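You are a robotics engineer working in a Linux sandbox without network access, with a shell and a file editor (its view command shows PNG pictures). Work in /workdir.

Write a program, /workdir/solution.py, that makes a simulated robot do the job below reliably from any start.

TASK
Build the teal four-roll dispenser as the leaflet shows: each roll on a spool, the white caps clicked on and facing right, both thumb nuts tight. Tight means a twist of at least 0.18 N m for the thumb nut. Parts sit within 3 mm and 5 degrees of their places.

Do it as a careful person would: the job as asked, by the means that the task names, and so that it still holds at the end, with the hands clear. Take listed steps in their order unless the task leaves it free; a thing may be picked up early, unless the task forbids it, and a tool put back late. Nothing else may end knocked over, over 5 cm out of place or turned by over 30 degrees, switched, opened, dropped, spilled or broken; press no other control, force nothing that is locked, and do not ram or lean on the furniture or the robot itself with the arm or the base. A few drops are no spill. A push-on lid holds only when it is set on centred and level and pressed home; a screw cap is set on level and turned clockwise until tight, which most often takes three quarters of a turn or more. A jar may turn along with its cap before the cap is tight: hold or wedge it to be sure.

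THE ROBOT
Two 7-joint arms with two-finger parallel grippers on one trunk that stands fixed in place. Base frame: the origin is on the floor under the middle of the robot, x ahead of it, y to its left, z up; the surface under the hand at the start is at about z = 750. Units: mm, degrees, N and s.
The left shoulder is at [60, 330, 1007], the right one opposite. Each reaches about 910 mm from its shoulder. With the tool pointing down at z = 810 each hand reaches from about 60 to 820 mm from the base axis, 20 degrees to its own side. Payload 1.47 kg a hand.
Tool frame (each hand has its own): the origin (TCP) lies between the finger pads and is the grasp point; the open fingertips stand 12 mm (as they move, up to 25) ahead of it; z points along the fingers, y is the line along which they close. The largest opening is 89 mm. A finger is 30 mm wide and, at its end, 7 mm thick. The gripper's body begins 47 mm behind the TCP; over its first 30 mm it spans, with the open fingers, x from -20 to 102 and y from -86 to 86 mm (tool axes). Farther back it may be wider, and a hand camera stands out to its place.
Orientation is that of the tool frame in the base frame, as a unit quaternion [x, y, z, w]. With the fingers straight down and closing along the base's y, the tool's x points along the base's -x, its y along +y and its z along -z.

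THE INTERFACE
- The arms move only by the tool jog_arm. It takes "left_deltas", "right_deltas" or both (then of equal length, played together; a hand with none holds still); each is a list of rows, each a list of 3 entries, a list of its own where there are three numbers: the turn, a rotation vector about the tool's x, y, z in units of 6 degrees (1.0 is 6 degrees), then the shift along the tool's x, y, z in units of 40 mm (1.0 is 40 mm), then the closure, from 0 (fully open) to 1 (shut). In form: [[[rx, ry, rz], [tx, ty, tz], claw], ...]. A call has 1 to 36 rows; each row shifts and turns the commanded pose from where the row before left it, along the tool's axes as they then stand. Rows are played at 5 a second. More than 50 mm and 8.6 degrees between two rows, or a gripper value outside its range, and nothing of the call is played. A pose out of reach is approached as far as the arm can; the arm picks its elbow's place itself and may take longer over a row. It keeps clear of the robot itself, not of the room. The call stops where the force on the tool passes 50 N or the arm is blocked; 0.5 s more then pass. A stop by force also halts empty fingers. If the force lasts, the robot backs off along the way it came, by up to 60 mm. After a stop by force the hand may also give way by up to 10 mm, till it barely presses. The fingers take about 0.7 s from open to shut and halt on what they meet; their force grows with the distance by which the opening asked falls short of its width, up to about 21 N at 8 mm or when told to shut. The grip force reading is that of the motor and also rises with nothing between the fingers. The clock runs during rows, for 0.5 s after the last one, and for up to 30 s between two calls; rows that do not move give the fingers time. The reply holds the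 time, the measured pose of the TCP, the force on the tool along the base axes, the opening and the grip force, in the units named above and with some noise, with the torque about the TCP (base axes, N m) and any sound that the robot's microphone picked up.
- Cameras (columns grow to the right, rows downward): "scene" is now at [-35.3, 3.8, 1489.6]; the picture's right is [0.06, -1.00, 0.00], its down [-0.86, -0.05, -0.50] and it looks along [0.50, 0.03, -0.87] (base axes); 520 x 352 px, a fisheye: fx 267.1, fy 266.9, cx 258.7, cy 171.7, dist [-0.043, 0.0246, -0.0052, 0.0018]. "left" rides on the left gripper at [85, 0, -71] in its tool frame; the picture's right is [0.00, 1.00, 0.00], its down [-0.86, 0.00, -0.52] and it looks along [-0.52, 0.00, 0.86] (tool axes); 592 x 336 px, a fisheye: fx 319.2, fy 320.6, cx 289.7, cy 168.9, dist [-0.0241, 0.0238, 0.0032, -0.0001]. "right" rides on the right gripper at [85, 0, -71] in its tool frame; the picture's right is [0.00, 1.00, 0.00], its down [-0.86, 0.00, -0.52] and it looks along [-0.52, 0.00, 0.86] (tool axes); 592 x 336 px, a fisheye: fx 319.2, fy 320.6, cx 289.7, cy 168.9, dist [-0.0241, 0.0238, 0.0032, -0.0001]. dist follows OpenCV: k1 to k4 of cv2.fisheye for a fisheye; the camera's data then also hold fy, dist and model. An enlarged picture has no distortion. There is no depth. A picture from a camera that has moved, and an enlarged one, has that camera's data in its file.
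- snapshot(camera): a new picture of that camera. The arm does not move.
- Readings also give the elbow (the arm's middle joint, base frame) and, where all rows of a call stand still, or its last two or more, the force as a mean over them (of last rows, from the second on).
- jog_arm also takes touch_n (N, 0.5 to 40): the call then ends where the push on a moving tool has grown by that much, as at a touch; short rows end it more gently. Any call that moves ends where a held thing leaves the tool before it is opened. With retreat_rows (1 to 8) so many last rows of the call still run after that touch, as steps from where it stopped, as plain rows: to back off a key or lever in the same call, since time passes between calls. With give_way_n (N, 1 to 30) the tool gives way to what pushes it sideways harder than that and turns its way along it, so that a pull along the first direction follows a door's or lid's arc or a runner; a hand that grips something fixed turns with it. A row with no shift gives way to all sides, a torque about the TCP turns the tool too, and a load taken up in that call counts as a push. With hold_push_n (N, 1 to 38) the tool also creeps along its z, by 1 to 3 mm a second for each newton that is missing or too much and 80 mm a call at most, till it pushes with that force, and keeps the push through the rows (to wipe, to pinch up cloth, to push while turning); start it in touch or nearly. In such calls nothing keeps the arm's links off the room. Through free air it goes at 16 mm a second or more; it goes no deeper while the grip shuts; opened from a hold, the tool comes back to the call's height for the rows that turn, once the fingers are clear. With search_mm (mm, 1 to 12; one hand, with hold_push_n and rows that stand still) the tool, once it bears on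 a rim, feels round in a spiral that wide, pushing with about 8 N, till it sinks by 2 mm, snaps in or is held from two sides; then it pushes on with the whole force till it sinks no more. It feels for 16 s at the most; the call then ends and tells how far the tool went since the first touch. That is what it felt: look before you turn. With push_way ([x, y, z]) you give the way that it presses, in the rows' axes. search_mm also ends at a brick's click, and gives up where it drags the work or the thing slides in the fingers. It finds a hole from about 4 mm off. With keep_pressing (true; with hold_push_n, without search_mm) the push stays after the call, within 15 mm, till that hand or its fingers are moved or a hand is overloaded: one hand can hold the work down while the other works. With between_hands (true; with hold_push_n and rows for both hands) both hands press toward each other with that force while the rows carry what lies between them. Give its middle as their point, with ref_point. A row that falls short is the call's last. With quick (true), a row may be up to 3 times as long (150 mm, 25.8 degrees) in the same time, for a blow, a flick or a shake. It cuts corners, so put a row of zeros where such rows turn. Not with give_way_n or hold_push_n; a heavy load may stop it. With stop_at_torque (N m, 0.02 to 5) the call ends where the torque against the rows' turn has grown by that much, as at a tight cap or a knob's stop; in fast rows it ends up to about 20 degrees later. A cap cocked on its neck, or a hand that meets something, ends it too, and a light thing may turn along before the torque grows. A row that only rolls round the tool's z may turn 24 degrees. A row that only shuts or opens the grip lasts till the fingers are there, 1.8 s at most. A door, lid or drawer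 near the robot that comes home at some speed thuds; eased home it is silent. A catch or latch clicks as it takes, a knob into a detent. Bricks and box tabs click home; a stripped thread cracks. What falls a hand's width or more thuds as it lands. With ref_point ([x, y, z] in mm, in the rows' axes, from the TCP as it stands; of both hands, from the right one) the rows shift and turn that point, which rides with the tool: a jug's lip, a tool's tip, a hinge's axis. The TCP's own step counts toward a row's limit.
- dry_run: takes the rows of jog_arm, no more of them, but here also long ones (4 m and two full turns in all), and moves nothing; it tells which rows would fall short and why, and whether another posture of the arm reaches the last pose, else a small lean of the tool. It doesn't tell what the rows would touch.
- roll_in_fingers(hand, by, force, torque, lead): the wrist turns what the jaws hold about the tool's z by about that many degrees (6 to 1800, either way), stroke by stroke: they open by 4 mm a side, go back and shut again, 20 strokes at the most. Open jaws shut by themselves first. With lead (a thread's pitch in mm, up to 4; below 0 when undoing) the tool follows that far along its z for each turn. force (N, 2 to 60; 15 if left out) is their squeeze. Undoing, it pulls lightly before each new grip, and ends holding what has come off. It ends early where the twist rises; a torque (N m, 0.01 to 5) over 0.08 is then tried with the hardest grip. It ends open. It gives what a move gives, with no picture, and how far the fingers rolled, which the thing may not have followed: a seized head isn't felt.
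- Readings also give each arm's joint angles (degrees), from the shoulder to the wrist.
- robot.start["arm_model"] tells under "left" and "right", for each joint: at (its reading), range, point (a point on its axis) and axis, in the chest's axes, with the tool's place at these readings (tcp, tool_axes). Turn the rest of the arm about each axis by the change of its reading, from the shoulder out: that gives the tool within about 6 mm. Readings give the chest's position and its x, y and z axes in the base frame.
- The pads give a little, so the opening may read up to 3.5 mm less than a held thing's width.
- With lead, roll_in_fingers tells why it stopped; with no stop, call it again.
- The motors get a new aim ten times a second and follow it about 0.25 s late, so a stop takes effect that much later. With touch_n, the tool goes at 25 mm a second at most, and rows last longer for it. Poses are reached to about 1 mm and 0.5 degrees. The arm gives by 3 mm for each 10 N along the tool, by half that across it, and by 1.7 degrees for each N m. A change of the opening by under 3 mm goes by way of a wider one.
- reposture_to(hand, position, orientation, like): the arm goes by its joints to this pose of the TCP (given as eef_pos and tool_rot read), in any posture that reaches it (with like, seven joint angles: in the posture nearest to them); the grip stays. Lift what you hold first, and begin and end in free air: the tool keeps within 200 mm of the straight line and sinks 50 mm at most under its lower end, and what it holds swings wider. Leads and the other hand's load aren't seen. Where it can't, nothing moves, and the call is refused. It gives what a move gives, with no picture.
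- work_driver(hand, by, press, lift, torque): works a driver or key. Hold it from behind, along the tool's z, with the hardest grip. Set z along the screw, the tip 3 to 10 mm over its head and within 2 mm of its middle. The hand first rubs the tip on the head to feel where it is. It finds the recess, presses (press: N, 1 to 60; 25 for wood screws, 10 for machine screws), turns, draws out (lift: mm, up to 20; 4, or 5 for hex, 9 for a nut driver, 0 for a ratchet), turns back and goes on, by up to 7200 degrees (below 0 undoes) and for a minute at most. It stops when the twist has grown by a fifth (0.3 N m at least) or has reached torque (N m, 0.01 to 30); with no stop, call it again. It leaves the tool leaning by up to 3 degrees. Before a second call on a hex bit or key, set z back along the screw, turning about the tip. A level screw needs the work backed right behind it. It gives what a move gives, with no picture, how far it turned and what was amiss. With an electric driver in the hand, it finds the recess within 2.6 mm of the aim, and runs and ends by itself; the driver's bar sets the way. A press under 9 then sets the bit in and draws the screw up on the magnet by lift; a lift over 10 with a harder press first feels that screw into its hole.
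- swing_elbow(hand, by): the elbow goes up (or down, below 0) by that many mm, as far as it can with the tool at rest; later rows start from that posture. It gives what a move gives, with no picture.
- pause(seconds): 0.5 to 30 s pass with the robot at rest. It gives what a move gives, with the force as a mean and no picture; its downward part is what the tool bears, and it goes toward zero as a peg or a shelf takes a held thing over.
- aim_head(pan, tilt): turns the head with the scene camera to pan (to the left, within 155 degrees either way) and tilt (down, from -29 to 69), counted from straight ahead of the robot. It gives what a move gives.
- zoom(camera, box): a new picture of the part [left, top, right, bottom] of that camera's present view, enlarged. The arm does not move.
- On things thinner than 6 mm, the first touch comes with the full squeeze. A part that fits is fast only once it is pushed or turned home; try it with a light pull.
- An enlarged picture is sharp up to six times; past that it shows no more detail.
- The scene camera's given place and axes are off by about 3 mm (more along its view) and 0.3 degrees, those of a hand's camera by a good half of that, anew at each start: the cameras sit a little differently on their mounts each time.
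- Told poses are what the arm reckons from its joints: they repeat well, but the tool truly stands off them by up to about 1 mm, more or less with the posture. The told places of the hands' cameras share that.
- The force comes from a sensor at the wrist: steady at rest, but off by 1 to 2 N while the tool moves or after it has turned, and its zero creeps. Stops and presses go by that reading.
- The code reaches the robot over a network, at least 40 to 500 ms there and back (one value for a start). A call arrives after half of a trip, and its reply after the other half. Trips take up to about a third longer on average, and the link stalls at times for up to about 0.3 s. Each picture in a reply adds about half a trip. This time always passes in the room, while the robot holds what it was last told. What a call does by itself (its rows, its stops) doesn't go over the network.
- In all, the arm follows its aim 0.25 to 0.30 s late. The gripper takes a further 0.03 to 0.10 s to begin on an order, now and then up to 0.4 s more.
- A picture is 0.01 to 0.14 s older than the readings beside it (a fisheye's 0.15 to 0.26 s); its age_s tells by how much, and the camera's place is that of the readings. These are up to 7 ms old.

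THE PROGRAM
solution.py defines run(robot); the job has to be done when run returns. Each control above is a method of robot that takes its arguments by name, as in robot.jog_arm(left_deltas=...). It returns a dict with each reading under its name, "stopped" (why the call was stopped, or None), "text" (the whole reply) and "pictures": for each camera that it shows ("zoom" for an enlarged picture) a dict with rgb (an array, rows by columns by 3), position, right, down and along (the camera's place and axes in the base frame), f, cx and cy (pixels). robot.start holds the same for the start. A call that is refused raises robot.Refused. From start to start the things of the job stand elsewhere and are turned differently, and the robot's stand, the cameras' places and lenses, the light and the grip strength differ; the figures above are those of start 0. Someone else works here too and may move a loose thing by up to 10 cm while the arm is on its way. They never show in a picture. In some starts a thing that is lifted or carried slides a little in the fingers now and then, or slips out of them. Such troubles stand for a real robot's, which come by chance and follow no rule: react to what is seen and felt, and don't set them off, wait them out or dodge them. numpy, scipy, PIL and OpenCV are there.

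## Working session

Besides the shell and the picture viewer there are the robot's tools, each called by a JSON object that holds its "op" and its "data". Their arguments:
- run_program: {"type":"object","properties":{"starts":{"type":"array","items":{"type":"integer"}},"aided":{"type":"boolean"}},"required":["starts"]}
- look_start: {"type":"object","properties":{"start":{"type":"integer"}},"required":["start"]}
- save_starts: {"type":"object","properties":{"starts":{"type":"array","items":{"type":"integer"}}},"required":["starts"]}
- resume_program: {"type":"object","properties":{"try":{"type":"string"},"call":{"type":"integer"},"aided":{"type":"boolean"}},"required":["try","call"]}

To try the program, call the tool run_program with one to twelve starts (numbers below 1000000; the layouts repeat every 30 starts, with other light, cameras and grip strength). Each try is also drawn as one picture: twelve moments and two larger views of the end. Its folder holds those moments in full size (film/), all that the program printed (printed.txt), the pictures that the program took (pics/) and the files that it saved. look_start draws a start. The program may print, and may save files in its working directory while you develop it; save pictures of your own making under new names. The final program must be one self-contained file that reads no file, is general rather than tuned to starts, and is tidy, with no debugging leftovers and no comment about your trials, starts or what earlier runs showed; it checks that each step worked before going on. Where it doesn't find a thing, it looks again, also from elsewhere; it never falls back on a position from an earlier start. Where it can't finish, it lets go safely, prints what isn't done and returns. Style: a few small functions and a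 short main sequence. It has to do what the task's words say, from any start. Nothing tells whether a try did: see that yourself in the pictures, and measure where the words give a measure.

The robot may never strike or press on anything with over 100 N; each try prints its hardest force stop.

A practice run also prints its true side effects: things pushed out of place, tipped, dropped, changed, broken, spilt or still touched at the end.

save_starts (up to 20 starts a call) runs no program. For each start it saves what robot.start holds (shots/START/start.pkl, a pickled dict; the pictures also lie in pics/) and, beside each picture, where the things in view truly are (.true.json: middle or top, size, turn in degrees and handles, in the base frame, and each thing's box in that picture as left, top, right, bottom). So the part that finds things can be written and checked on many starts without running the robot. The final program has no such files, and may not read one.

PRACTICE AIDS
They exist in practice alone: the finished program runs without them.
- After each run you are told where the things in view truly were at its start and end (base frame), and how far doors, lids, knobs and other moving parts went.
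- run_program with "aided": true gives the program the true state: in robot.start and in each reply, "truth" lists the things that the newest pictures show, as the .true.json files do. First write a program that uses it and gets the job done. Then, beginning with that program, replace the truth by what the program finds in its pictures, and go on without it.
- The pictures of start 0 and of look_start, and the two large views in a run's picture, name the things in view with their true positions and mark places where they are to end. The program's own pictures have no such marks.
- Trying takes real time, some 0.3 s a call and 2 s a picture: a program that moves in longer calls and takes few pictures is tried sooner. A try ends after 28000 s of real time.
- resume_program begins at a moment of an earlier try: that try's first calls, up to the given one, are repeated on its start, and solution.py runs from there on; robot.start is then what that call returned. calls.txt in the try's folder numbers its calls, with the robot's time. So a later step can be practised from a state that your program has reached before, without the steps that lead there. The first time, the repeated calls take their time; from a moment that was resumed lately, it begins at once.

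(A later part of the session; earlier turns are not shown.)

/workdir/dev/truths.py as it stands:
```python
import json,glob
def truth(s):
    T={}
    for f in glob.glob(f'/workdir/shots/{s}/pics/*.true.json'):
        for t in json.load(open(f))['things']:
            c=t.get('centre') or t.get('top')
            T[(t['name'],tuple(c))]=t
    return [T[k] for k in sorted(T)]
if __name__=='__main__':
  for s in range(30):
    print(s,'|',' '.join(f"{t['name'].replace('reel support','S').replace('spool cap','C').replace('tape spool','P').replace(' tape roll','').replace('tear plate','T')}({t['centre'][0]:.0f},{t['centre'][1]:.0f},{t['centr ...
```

View /workdir/pics/m.png

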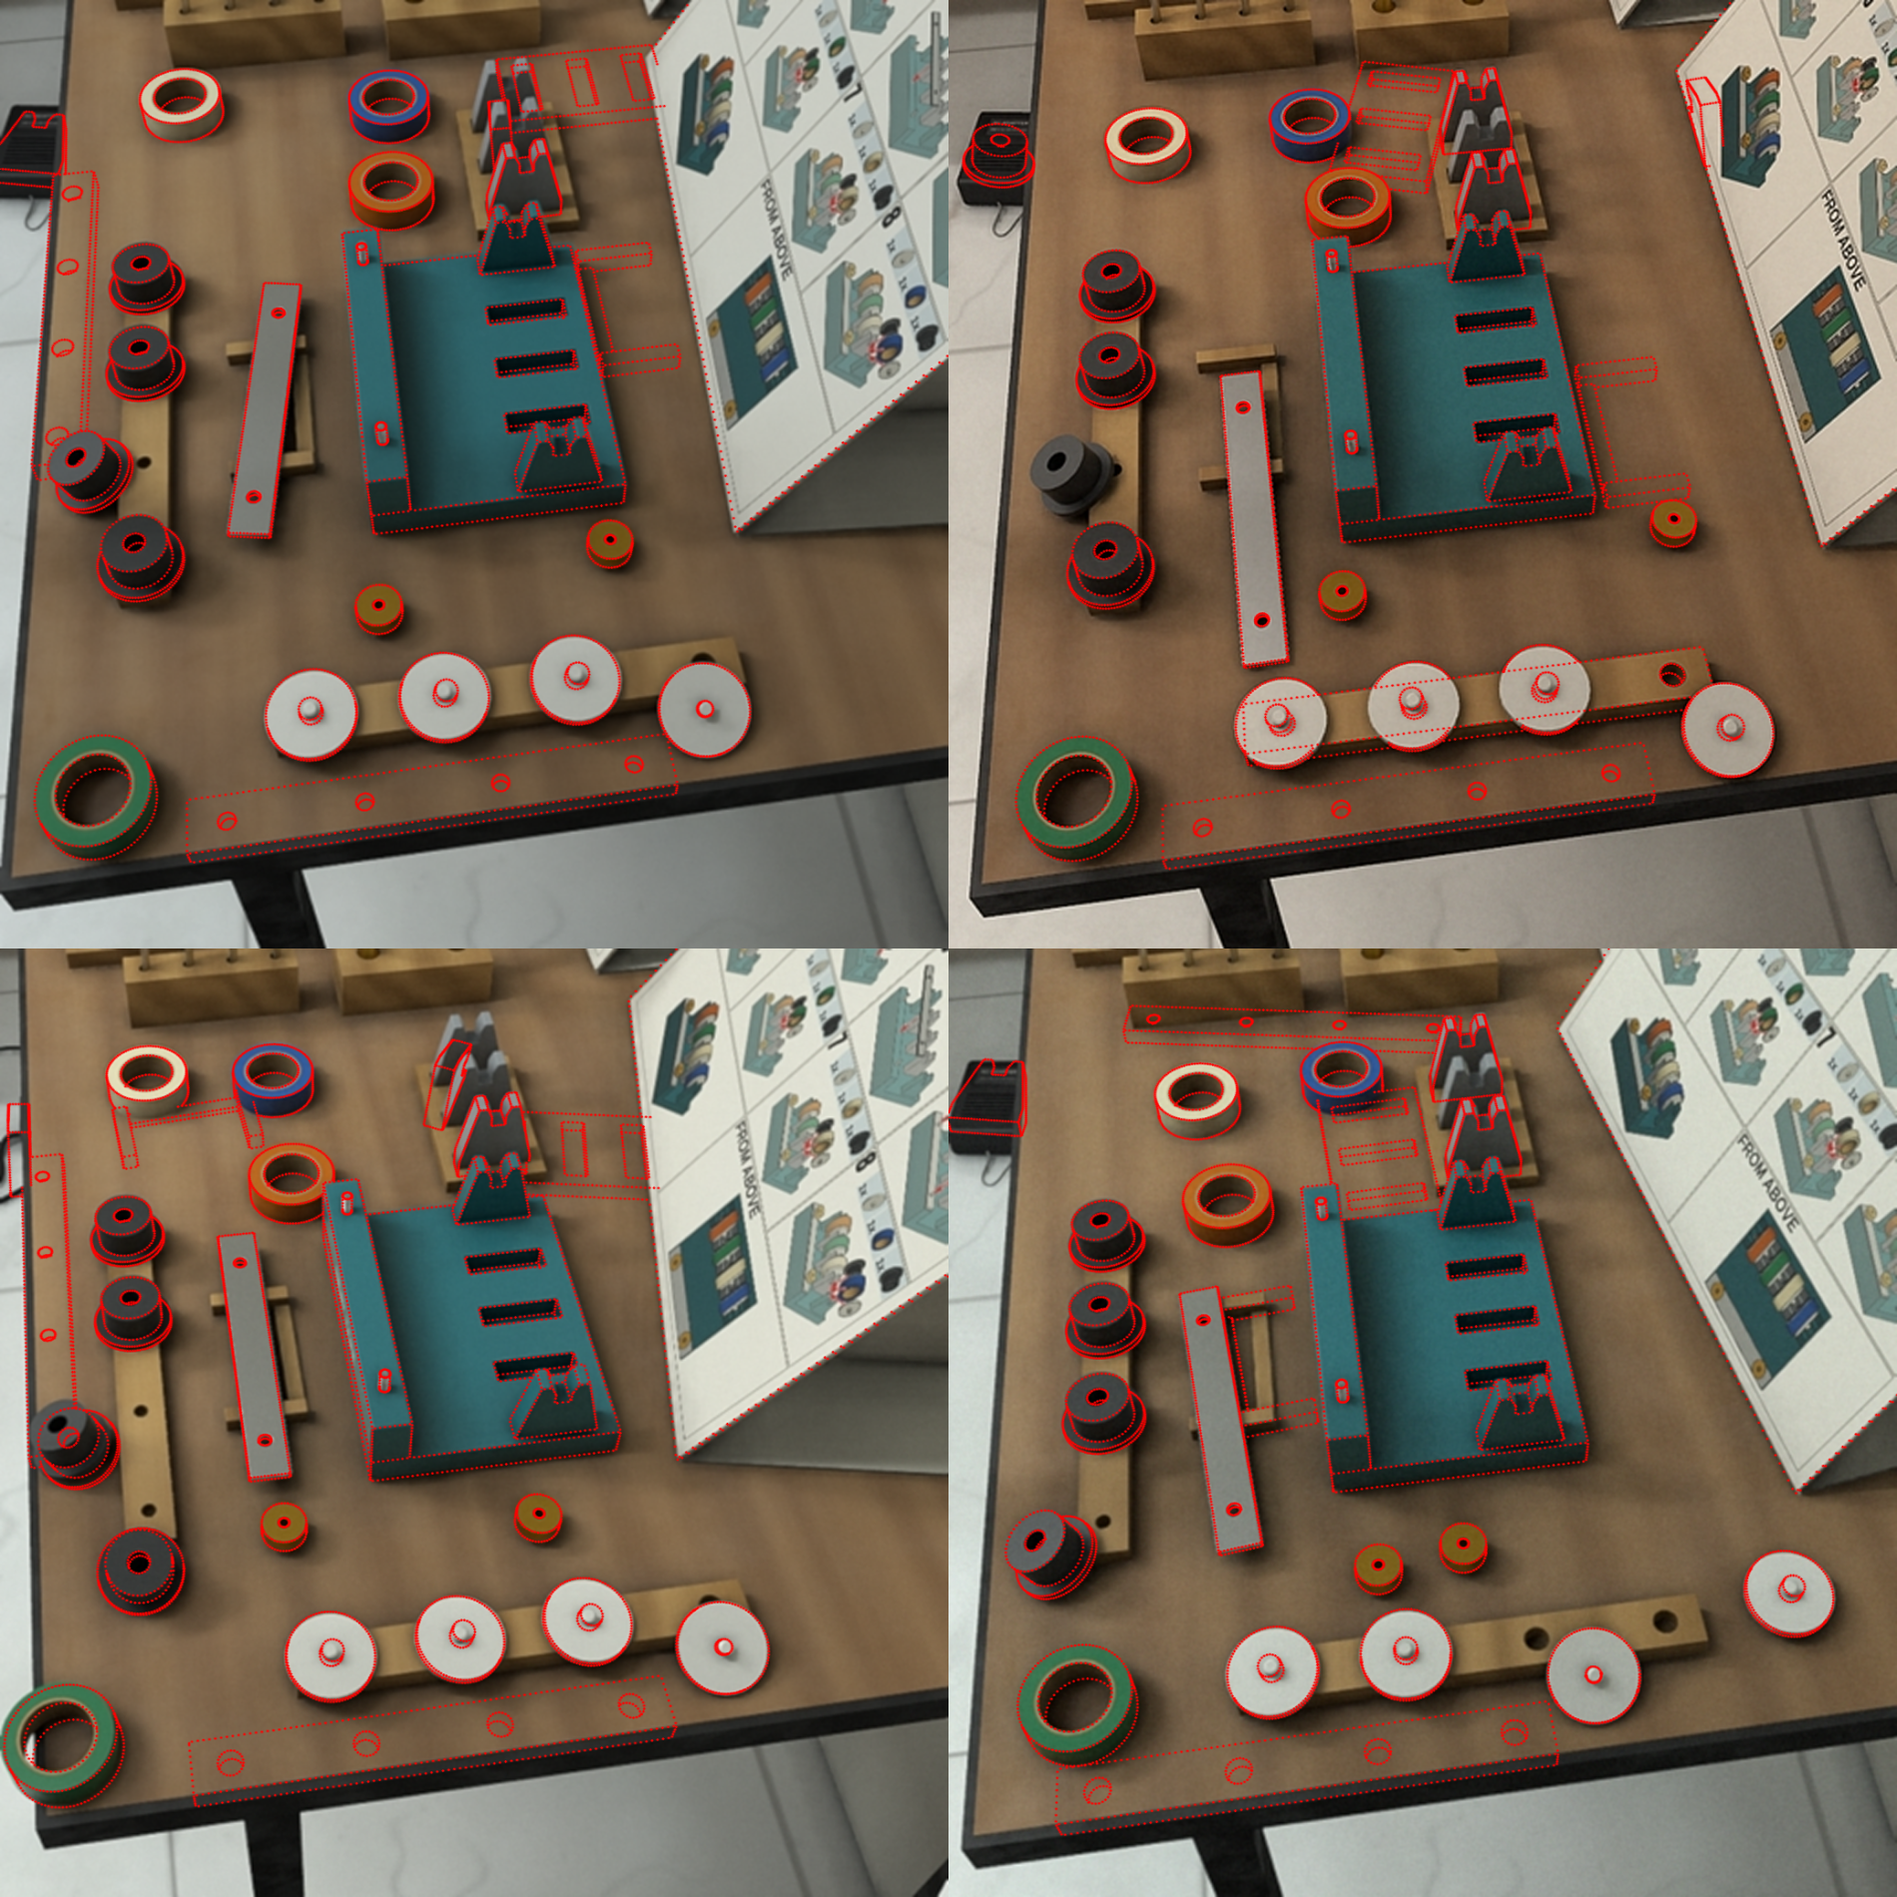

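```bash
cd /workdir && ls -la . src dev && cat src/a_geom.py src/b_kit.py
```

```text
.:
total 44
drwxr-xr-x  8 agent agent 4096 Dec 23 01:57 .
drwxr-xr-x 22 root  root  4096 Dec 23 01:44 ..
drwxr-xr-x  2 agent agent 4096 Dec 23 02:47 dev
drwxr-xr-x  2 agent agent 4096 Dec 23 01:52 pics
drwxr-xr-x 32 agent agent 4096 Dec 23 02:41 runs
drwxr-xr-x 32 agent agent 4096 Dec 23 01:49 shots
-rw-r--r--  1 agent agent 8533 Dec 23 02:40 solution.py
drwxr-xr-x  2 agent agent 4096 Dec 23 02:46 src
drwxr-xr-x  3 agent agent 4096 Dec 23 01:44 start0

dev:
total 80
drwxr-xr-x 2 agent agent 4096 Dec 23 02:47 .
drwxr-xr-x 8 agent agent 4096 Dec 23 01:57 ..
-rw-r--r-- 1 agent agent 1088 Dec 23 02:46 col.py
-rw-r--r-- 1 agent agent 1225 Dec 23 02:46 common.py
-rw-r--r-- 1 agent agent  325 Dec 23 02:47 ed.py
-rw-r--r-- 1 agent agent 1774 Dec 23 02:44 fing.py
-rw-r--r-- 1 agent agent 1020 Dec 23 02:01 grip.py
-rw-r--r-- 1 agent agent 1764 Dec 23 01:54 kin.py
-rw-r--r-- 1 agent agent 3682 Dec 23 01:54 lib0.py
-rw-r--r-- 1 agent agent 3473 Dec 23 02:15 lib1.py
-rw-r--r-- 1 agent agent 6061 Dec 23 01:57 meas.py
-rw-r--r-- 1 agent agent 2718 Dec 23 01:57 meas2.py
-rw-r--r-- 1 agent agent  618 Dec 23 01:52 mont.py
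-rw-r--r-- 1 agent agent  614 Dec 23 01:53 ov.py
-rw-r--r-- 1 agent agent  348 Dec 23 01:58 ov2.py
-rw-r--r-- 1 agent agent 1380 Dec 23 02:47 sv.py
-rw-r--r-- 1 agent agent 3032 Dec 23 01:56 tri.py
-rw-r--r-- 1 agent agent  693 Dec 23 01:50 truths.py
-rw-r--r-- 1 agent agent   59 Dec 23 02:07 x.sh

src:
total 32
drwxr-xr-x 2 agent agent 4096 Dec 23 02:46 .
drwxr-xr-x 8 agent agent 4096 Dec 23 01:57 ..
-rw-r--r-- 1 agent agent 5466 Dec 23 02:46 a_geom.py
-rw-r--r-- 1 agent agent 6581 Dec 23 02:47 b_kit.py
-rw-r--r-- 1 agent agent 7241 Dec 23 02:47 c_vision.py
"""Builds the four-roll tape dispenser.

The head camera finds the kit by matching models of its parts to the picture. A hand camera looks again
before each grasp, lines the held part up with its seat and checks it there. Units: mm, degrees, N.
"""
import itertools
from dataclasses import dataclass, field, replace

import cv2
import numpy as np
from scipy.spatial import ConvexHull
from scipy.spatial.transform import Rotation

TABLE = 750.0
X, Y, Z = np.eye(3)
inv, norm = np.linalg.inv, np.linalg.norm


class Trouble(Exception):
    """A step did not work."""


# ---------------------------------------------------------------- poses (4 x 4)

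def shift(*position):
    pose = np.eye(4)
    pose[:3, 3] = np.ravel(position)
    return pose


def turn(rotvec):
    pose = np.eye(4)
    pose[:3, :3] = cv2.Rodrigues(np.radians(rotvec))[0]
    return pose


def raised(pose, height):
    return shift(height * Z) @ pose


def apply(pose, points):
    return points @ pose[:3, :3].T + pose[:3, 3]


def nudged(pose, step):
    """The pose shifted by step[:3] and turned about its own origin by step[3:]."""
    return shift(pose[:3, 3] + step[:3]) @ turn(step[3:]) @ shift(-pose[:3, 3]) @ pose


def offset(start, end):
    """The step that nudges one pose into another."""
    rotation = Rotation.from_matrix(end[:3, :3] @ start[:3, :3].T)
    return np.r_[end[:3, 3] - start[:3, 3], rotation.as_rotvec(degrees=True)]


def near(one, other, distance, angle):
    step = offset(one, other)
    return norm(step[:3]) < distance and norm(step[3:]) < angle


def unit(vectors):
    return vectors / (norm(vectors, axis=-1, keepdims=True) + 1e-9)


# ---------------------------------------------------------------- shapes

def box(xs, ys, zs):
    """All points with these coordinates: the corners of a box, or a grid."""
    return np.stack(np.meshgrid(xs, ys, zs, indexing="ij"), -1).reshape(-1, 3).astype(float)


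def disc(radius, low, high, x=0, y=0):
    angles = np.linspace(0, 2 * np.pi, 48 if radius > 15 else 24, endpoint=False)
    return np.array([[x + radius * np.cos(a), y + radius * np.sin(a), z] for a in angles for z in (low, high)])


def hull_edges(hull, spacing):
    """Samples along the edges of a convex hull: point, direction and the two face normals."""
    rows = []
    for face, corner in itertools.product(range(len(hull.simplices)), range(3)):
        other = hull.neighbors[face, corner]
        normals = hull.equations[[face, other], :3]
        if other > face and normals[0] @ normals[1] < 0.9999:
            a, b = hull.points[np.delete(hull.simplices[face], corner)]
            count = max(1, round(norm(b - a) / spacing))
            rows += [[a + (b - a) * (k + 0.5) / count, unit(b - a), *normals] for k in range(count)]
    return np.array(rows)


def within(hulls, points):
    inside = np.zeros(points.shape[:-1], bool)
    for planes in hulls:
        inside |= (points @ planes[:, :3].T + planes[:, 3]).max(-1) < 0
    return inside


class Shape:
    """Convex solids less convex holes."""

    def __init__(self, solids, holes=(), spacing=2.0):
        hulls = [ConvexHull(corners) for corners in (*solids, *holes)]
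        planes = [np.unique(hull.equations.round(5), axis=0) for hull in hulls]
        self.solids, self.holes = planes[:len(solids)], planes[len(solids):]
        corners = np.vstack(solids)
        self.radius = norm(corners, axis=1).max()

        edges = np.vstack([hull_edges(hull, spacing) for hull in hulls])
        point, along, normal = edges[:, None, 0], edges[:, None, 1], edges[:, None, 2]
        angle = np.radians(np.arange(5, 360, 10))[:, None]
        filled = self.contains(point + 0.2 * (np.cos(angle) * normal + np.sin(angle) * np.cross(along, normal)))
        outside = filled.any(1) & ~filled.all(1)
        self.edges, self.sharp = edges[outside], abs(filled[outside].mean(1) - 0.5) > 0.09

        spans = zip(corners.min(0) + 0.5, corners.max(0) - 0.5)
        grid = box(*(np.linspace(low, high, 2 + int((high - low) / spacing / 3)) for low, high in spans))
        self.inside = grid[self.contains(grid)]
        cloud = np.vstack([self.edges[self.sharp, 0], self.edges[:, 0], self.inside])
        self.cloud = cloud[np.unique(cloud // (2 * spacing), axis=0, return_index=True)[1]]

    def contains(self, points):
        return within(self.solids, points) & ~within(self.holes, points)

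    def hides(self, points, eye):
        """Which of the points the shape hides from the eye."""
        hidden = np.zeros(len(points), bool)
        close = np.flatnonzero(norm(np.cross(points, unit(eye - points)), axis=1) < self.radius)
        points = points[close]
        for planes in self.solids:
            height = points @ planes[:, :3].T + planes[:, 3] + 0.1
            rate = (eye - points) @ planes[:, :3].T + 1e-9
            enter = np.where(rate < 0, -height / rate, 0).max(1).clip(0)
            leave = np.where(rate > 0, -height / rate, 1).min(1).clip(None, 1)
            hit = leave > enter
            share = np.linspace(enter[hit], leave[hit], 9)[1:-1, :, None]
            hidden[close[hit]] |= ~within(self.holes, points[hit] + share * (eye - points[hit])).all(0)
        return hidden

    def outline(self, eye):
        """Points and directions of the creases and of the silhouette."""
        facing = np.einsum("nk,njk->nj", eye - self.edges[:, 0], self.edges[:, 2:]) > 0
        return self.edges[self.sharp | (facing[:, 0] != facing[:, 1]), :2]


# ---------------------------------------------------------------- the kit

def fingertip(opening):
    """How far the fingertips stand ahead of the TCP."""
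    return np.sqrt(55 ** 2 - (opening / 2 - 9) ** 2) - 30


@dataclass
class Grip:
    pose: np.ndarray  # of the tool, in the part's frame
    width: float
    cost: float


def grips(width, height, lowest, pitches, along=0, facing=0, cost=0):
    """Grips across a part at a height, the fingers pitched and reaching down to the lowest height."""
    found = []
    for pitch in pitches:
        aside = 8 * np.clip(pitch / 15, -1, 1)
        slope = np.radians(abs(pitch))
        overlap = np.clip((height - lowest - (16 - abs(aside)) * np.sin(slope)) / np.cos(slope), 1.5, 18)
        pose = turn(facing * Z) @ shift(along, 0, height) @ turn(180 * X) @ turn(pitch * Y)
        found.append(Grip(pose @ shift(aside, 0, overlap - fingertip(width)), width, cost + abs(pitch) / 8))
    return found


@dataclass(eq=False)
class Kind:
    name: str
    shape: Shape
    colour: tuple  # logs of red and blue over green, and of green over the picture's median
    spins: tuple = (0, 180)  # turns about its z that leave it the same
    rests: tuple = ((0 * Y, 0),)  # how it may lie: tilt, and height of its lowest point
    grips: tuple = ()
    entry: float = 0  # how deep it goes into its seat
    drop: float = 0  # how far short of its seat it may be let go


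def horn(x, foot, shoulder, top):
    """The solid and the notch of a support for the reels."""
    xs = (x - 6.95, x + 6.95)
    solid = np.vstack([box(xs, (-24.9, 24.9), np.unique([foot, shoulder])), box(xs, (-14, 14), top)])
    funnel = np.vstack([box(xs, (-4.8, 4.8), top - 7.5), box(xs, (-7.9, 7.9), top)])
    return [solid], [funnel, box(xs, (-4.8, 4.8), (top - 15.5, top))]


def base_shape():
    solids = [box((-96.8, 96.8), (-38.2, 111.4), (0, 20)), box((-96.8, 96.8), (88.6, 111.4), (20, 55))]
    solids += [disc(2.9, 55, 69, x, 100) for x in (-70, 70)]
    holes = [box((x - 7.4, x + 7.4), (-25.35, 25.35), (6, 20)) for x in (-43, 0, 43)]
    for solid, notch in (horn(x, 20, 20, 67.8) for x in (-86, 86)):
        solids, holes = solids + solid, holes + notch
    return Shape(solids, holes, 3)


def rack_shape(height, radius):
    return Shape([box((-125, 125), (-14, 14), (0, height))], [disc(radius, 4, height, x) for x in RACK_HOLES], 3)


ROUND = tuple(range(0, 360, 15))
RACK_HOLES = (-105, -35, 35, 105)
WOOD = (0.2, -0.42, 0.2)
BASE = Kind("base", base_shape(), (-0.6, 0.05, -0.1), spins=(0,))
LEAFLET = Kind("leaflet", Shape([box((-214, 214), (-152, 152), (-1, 1))], spacing=6), (0, -0.03, 0.7),
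               spins=(0,), rests=((60 * X, 0),))
SPOOL_RACK = Kind("spool rack", rack_shape(12, 4.5), WOOD)
CAP_RACK = Kind("cap rack", rack_shape(15, 6.6), WOOD)
SUPPORT_RACK = Kind("support rack", Shape([box((-60, 60), (-35, 35), (0, 11.8))],
                                          [box((x - 7.9, x + 7.9), (-26.3, 26.3), (4, 11.8)) for x in (-42, 0, 42)],
                                          3), WOOD)
PLATE_STAND = Kind("plate stand", Shape([box((x - 5, x + 5), (-25, 25), (0, 12)) for x in (-45, 45)]
                                        + [box((-40, 40), (-25, -15), (0, 4))], spacing=3), WOOD, spins=(0,))
SUPPORT = Kind("support", Shape(*horn(0, -31, -17, 31)), (0, -0.03, -0.1),
               rests=((0 * Y, 4), (90 * Y, 0), (103 * X, 0)), entry=14, drop=5,
               grips=grips(14, 14, -3, (-30, -15, 0, 15, 30), facing=90))
PLATE = Kind("tear plate", Shape([box((-95, 95), (-12, 12), (-2, 2))], [disc(3.85, -2, 2, x) for x in (-70, 70)]),
             (0, -0.03, 0.5), rests=((0 * Y, 12),), entry=14, drop=9,
             grips=[grip for x in (0, -12, 12, -24, 24) for grip in grips(24, 0, -7, (0,), x, cost=abs(x) / 6)])
NUT = Kind("thumb nut", Shape([disc(12.8, -5, 5), disc(7, -10, -5)], [disc(3.05, -10, 5)], 1.5), (0.25, -1.1, 0),
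           ROUND, ((0 * Y, 0), (90 * Y, 0), (180 * Y, 0)), grips(24.5, 0, -5, (0, 20, 40)), entry=4, drop=2)
SPOOL = Kind("spool", Shape([disc(4, -20, -14), disc(24, -14, -10), disc(18.2, -10, 9.4)], [disc(6.15, -1, 9.4)]),
             (0, -0.03, -0.8), ROUND, ((0 * Y, 6), (19 * Y, 0), (107 * Y, 0), (180 * Y, 0)),
             grips(36.4, 1, -7, (-30, -15, 0, 15, 30, 45)), entry=6, drop=2.5)
CAP = Kind("cap", Shape([disc(6, -11, -2), disc(24, -2, 2), disc(4, 2, 8)]), (0, -0.03, 0.7),
           ROUND, ((0 * Y, 6), (21 * Y, 0), (166 * Y, 0)), grips(48, 0, -4, (-15, 0, 15)), entry=9, drop=6)
ROLL = Shape([disc(29, -9.5, 9.5)], [disc(18.7, -9.5, 9.5)])
COLOURS = {"orange": (0.55, -0.9, -0.1), "green": (-0.6, -0.37, 0), "cream": (0.06, -0.2, 0.6), "blue": (-0.4, 0.5, -0.2)}
ROLLS = [Kind(f"{name} roll", ROLL, colour, ROUND, ((0 * Y, 0), (90 * Y, 0)),
              grips(58, 1, -6.5, (-30, -15, 0, 15, 30, 40, 50, 60)), entry=19.4, drop=8)
         for name, colour in COLOURS.items()]


@dataclass(eq=False)
class Thing:
    kind: Kind
    pose: np.ndarray
    fittings: list = field(default_factory=list)  # the things mounted on it, posed in its frame

    def at(self, pose):
        return replace(self, pose=pose)

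    def pieces(self):
        yield self.kind, self.pose
        for fitting in self.fittings:
            yield from fitting.at(self.pose @ fitting.pose).pieces()

    def cloud(self):
        return np.vstack([apply(pose, kind.shape.cloud) for kind, pose in self.pieces()])

    def resting(self, x, y):
        """The ways in which the thing may lie at a place."""
        ways = []
        for tilt, height in self.kind.rests:
            lying = shift(x, y, TABLE + height - self.at(turn(tilt)).cloud()[:, 2].min()) @ turn(tilt)
            round_ = self.kind.spins == ROUND
            span = 360 if norm(tilt) % 180 else 360 / len(self.kind.spins)
            ways += [self.at(nudged(lying, np.r_[0 * Z, yaw * Z])) for yaw in np.arange(0, span, 24 if round_ else 6)]
        return ways

    def outline(self, eye, others=()):
        """Points and directions of the edges that show from the eye."""
        edges = np.vstack([kind.shape.outline(apply(inv(pose), eye)) @ pose[:3, :3].T + [pose[:3, 3], 0 * Z]
                           for kind, pose in self.pieces()])
        return edges[visible(edges[:, 0], eye, [self, *others])].swapaxes(0, 1)


def visible(points, eye, things):
    shown = np.ones(len(points), bool)
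    for kind, pose in (piece for thing in things for piece in thing.pieces()):
        back = inv(pose)
        shown[shown] = ~kind.shape.hides(apply(back, points[shown]), apply(back, eye))
    return shown
```

```bash
cd /workdir && cat src/c_vision.py dev/common.py dev/sv.py dev/ed.py
```

```text
# ---------------------------------------------------------------- seeing

LEVEL = (20, 20, 0.6, 0.1, 0.1, 20)  # how far a pose may be off: along x, y, z and about them
LOOSE = (20, 20, 3, 6, 6, 20)
SURE = 0.3  # the least score of a thing that is there


def camera_pose(picture):
    pose = shift(picture["position"])
    pose[:3, :3] = Rotation.from_matrix(np.array([picture[axis] for axis in ("right", "down", "along")]).T).as_matrix()
    return pose


def thinned(rows, count):
    return rows[np.random.default_rng(0).permutation(len(rows))[:count]]


class View:
    """An enlarged picture, and the means to match things to it."""

    def __init__(self, picture, correction):
        self.pose = camera_pose(picture) @ correction
        self.eye = self.pose[:3, 3]
        self.focal = f = picture["f"]
        self.projection = np.array([[f, 0, picture["cx"]], [0, f, picture["cy"]], Z]) @ inv(self.pose)[:3]
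        self.light = cv2.GaussianBlur(16 * np.sqrt(picture["rgb"].astype(np.float32) + 4), (0, 0), 0.8)
        self.grain = self.edge_field(0.5)

    def pixels(self, points):
        flat = points.astype(np.float32).reshape(1, -1, 3)
        return cv2.perspectiveTransform(flat, self.projection).reshape(*points.shape[:-1], 2)

    def pixel_size(self, thing):
        return abs(apply(inv(self.pose), thing.pose[:3, 3])[2]) / self.focal

    def sample(self, image, points):
        blocks = np.array_split(self.pixels(points), 1 + len(points) // 30000)
        return np.concatenate([cv2.remap(image, block, None, cv2.INTER_LINEAR) for block in blocks])

    def shows(self, points):
        return (abs(self.pixels(points) - len(self.light) / 2) < len(self.light) / 2 - 5).all(-1)

    def outline(self, thing, others):
        points, directions = thing.outline(self.eye, others)
        shown = self.shows(points) if len(points) else []
        return points[shown], directions[shown]

    def edge_field(self, blur):
        """For each pixel the doubled angle of its edge, as a vector that is up to 1 long."""
        light = cv2.GaussianBlur(self.light, (0, 0), blur)
        dx, dy = (cv2.Sobel(light, -1, *order) / 8 for order in ((1, 0), (0, 1)))
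        strength = (dx * dx + dy * dy).sum(2, keepdims=True) + 5 / (1 + blur ** 2)
        return np.dstack([(dy * dy - dx * dx).sum(2), (-2 * dx * dy).sum(2)]) / strength

    def tint(self, kind):
        """For each pixel how like the kind's colour it is, from 0 to 1."""
        red, green, blue = cv2.split(2 * np.log(self.light))
        redness, blueness, brightness = kind.colour
        hue = np.hypot(red - green - redness, blue - green - blueness) / (0.12 + 0.2 * np.hypot(redness, blueness))
        return np.exp(-hue ** 2 / 2 - (green - np.median(green) - brightness) ** 4).astype(np.float32)

    def scores(self, thing, others, edges, tint, shifts):
        """How well outline and colour agree with the picture, for each shift of the thing."""
        points, directions = (thinned(rows, 120 if len(shifts) > 1 else 600) for rows in self.outline(thing, others))
        inside = apply(thing.pose, thinned(thing.kind.shape.inside, 50))
        inside = inside[visible(inside, self.eye, others) & self.shows(inside)]
        if len(points) < 20 or len(inside) < 3:
            return np.zeros(len(shifts))
        u, v = unit(self.pixels(points + directions) - self.pixels(points)).T
        along = np.einsum("snk,nk->s", self.sample(edges, points + shifts[:, None]), np.c_[u * u - v * v, 2 * u * v])
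        return along / len(points) * np.sqrt((1.5 * self.sample(tint, inside + shifts[:, None]).mean(1)).clip(0, 1))

    def score(self, thing, others):
        return self.scores(thing, others, self.grain, self.tint(thing.kind), np.zeros((1, 3)))[0]

    def nearest_edges(self, points, directions, reach):
        """For points of an outline: the way across it, how far that way the picture has an edge, and its weight."""
        across = unit(np.cross(points - self.eye, directions))
        size = apply(inv(self.pose), points)[:, 2, None] / self.focal
        steps = np.arange(-int(2.5 * reach) - 3, int(2.5 * reach) + 4)
        line = points[:, None] + (across * size)[:, None] * steps[:, None]
        profile = sum(self.sample(self.light, line + k * (directions * size)[:, None]) for k in (-1.5, 0, 1.5)) / 3
        slope = norm(profile[:, 2:] - profile[:, :-2], axis=2) * self.shows(line[:, 1:-1])
        before, peak, after = slope[:, :-2], slope[:, 1:-1], slope[:, 2:]
        place = steps[2:-2] + (before - after) / 2 / np.minimum(before - 2 * peak + after, -1e-6)
        peak = np.where((peak >= before) & (peak > after) & (peak > 3), peak, 0)
        best = np.arange(len(points)), (peak.clip(0, 30) * np.exp(-(place / reach) ** 2 / 2)).argmax(1)
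        weight = peak[best].clip(0, 20) / 20 / (1 + (place[best] / reach / 0.6) ** 2) / (3 * size[:, 0]) ** 2
        return across, place[best] * size[:, 0], weight

    def fit(self, thing, others, spread, axes=np.eye(3)):
        """The thing, moved so that its outline lies on the picture's edges. The spread is along the given axes."""
        prior = np.kron(np.eye(2), axes) / spread
        prior, start = prior @ prior.T, thing.pose
        for reach in np.geomspace(np.clip(2 / self.pixel_size(thing), 3, 8), 1.5, 3):
            edges = self.outline(thing, others)
            if len(edges[0]) < 20:
                break
            back = inv(thing.pose)
            for _ in range(4):
                moved = thing.pose @ back
                points = apply(moved, edges[0])
                across, distance, weight = self.nearest_edges(points, edges[1] @ moved[:3, :3].T, reach)
                slopes = np.c_[across, np.radians(np.cross(points - thing.pose[:3, 3], across))]
                step = np.linalg.solve(slopes.T * weight @ slopes + prior,
                                       slopes.T @ (weight * distance) - prior @ offset(start, thing.pose))
                thing = thing.at(nudged(thing.pose, step))
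        return thing

    def search(self, guesses, others, shifts, spacing, spread, axes=np.eye(3)):
        """The best match, and its score, among guesses at a thing's pose with all the shifts tried."""
        kind, size = guesses[0].kind, self.pixel_size(guesses[0])
        edges, tint = self.edge_field(0.5 * spacing / size), self.tint(kind)
        for other, pose in (piece for thing in others for piece in thing.pieces()):
            if other.colour[:2] == kind.colour[:2] and self.shows(pose[:3, 3]):
                cv2.fillConvexPoly(tint, cv2.convexHull(self.pixels(apply(pose, other.shape.cloud))).astype(int), 0)
        inner, outer = (cv2.blur(tint, (int(width / size),) * 2) for width in (45, 110))
        likely = self.sample(inner - 0.8 * outer, guesses[0].pose[:3, 3] + shifts[:, None])[:, 0]
        shifts = shifts[np.argsort(-likely)[:4000]]
        scores = np.array([self.scores(guess, (), edges, tint, shifts) for guess in guesses])
        found = [self.fit(guesses[k].at(shift(shifts[scores[k].argmax()]) @ guesses[k].pose), others, spread, axes)
                 for k in np.argsort(-scores.max(1))[:5]]
        return max(((self.score(thing, others), thing) for thing in found), key=lambda pair: pair[0])


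import sys,json,glob,time,pickle
sys.path.insert(0,'/workdir/dev')
exec(compile(''.join(open(f).read() for f in sorted(glob.glob('/workdir/src/*.py'))),'/workdir/solution.py','exec'))
from PIL import Image
from truths import truth
np.set_printoptions(precision=2,suppress=True,linewidth=170)
def load(f):
    c=json.load(open(f[:-3]+'json')); c['rgb']=np.array(Image.open(f).convert('RGB')); return c
STARTS=(0,2,8,9,12,14,17,20,22,25,28,29)
def survey_pics(s): return [load(f) for f in sorted(glob.glob(f'/workdir/runs/011_start{s}/pics/*zoom.png'))]
def overlay(rgb,view,things,others=(),scale=2,col=(255,0,0)):
    im=cv2.resize(rgb,None,fx=scale,fy=scale,interpolation=cv2.INTER_CUBIC)
    for t in things:
        for u in view.pixels(t.outline(view.eye,[o for o in (*things,*others) if o is not t])[0]):
            if abs(u).max()<3000: cv2.circle(im,tuple(((u+.5)*scale*16-8).astype(int).tolist()),12,col,-1,cv2.LINE_AA,4)
    return im
def sheet(ims,cols,width=1900,out='/workdir/pics/m.png'):
    s=width//cols; ims=[cv2.resize(i,(s,s),interpolation=cv2.INTER_AREA) for i in ims]; ims+=[ims[0]*0]*(-len(ims)%cols)
    Image.fromarray(np.vstack([np.hstack(ims[i:i+cols]) for i in range(0,len(ims),cols)])).save(out)
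from common import *
def find(view,kind,others,centre,radius=420):
    spacing=max(3,kind.shape.radius/20); span=np.arange(-radius,radius,spacing); shifts=box(span,span,0); shifts=shifts[norm(shifts,axis=1)<radius]
    return view.search(Thing(kind,np.eye(4)).resting(*centre[:2]),others,shifts,spacing,LOOSE if kind.grips else LEVEL)
N={'support':'reel support','spool':'tape spool','cap':'spool cap'}
ims=[]
for s in map(int,sys.argv[1:]):
    t0=time.time(); pw,pk,_=survey_pics(s); W,K=View(pw,np.eye(4)),View(pk,np.eye(4)); things=[]; out=[]
    for kind in (BASE,LEAFLET,*ROLLS,PLATE,*[CAP]*4,*[SPOOL]*4,*[SUPPORT]*3,NUT,NUT,SPOOL_RACK,CAP_RACK,SUPPORT_RACK,PLATE_STAND):
        sc,t=find(W if kind in (BASE,LEAFLET) else K,kind,things,things[0].pose[:3,3] if things else (550,-50)); things.append(t)
        T=[x for x in truth(s) if x['name']==N.get(kind.name,kind.name.replace(' roll',' tape roll'))]
        c=apply(t.pose,(kind.shape.cloud.min(0)+kind.shape.cloud.max(0))/2)
        if T:
            x=min(T,key=lambda x:norm(c-x['centre'])); e='%.0f/%.0f'%(norm(c-x['centre']),np.degrees(np.arccos(t.pose[2,2]))-x['tilt'])
        else: e='(%.0f,%.0f)'%tuple(t.pose[:2,3])
        out.append('%s %.2f %s'%(kind.name[:3],sc,e))
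    print(s,'%.0fs'%(time.time()-t0),' | '.join(out)); ims+=[overlay(pk['rgb'],K,things)]
sheet(ims,min(3,len(ims)) if len(ims)!=4 else 2)
def edit(f,*pairs):
    f='/workdir/'+f; s=open(f).read()
    for a,b in zip(pairs[::2],pairs[1::2]):
        if isinstance(a,tuple):
            i=s.index(a[0]); j=s.index(a[1],i+1) if a[1] else len(s); s=s[:i]+b+s[j:]
        else:
            assert s.count(a)==1,(s.count(a),a); s=s.replace(a,b)
    open(f,'w').write(s)
```

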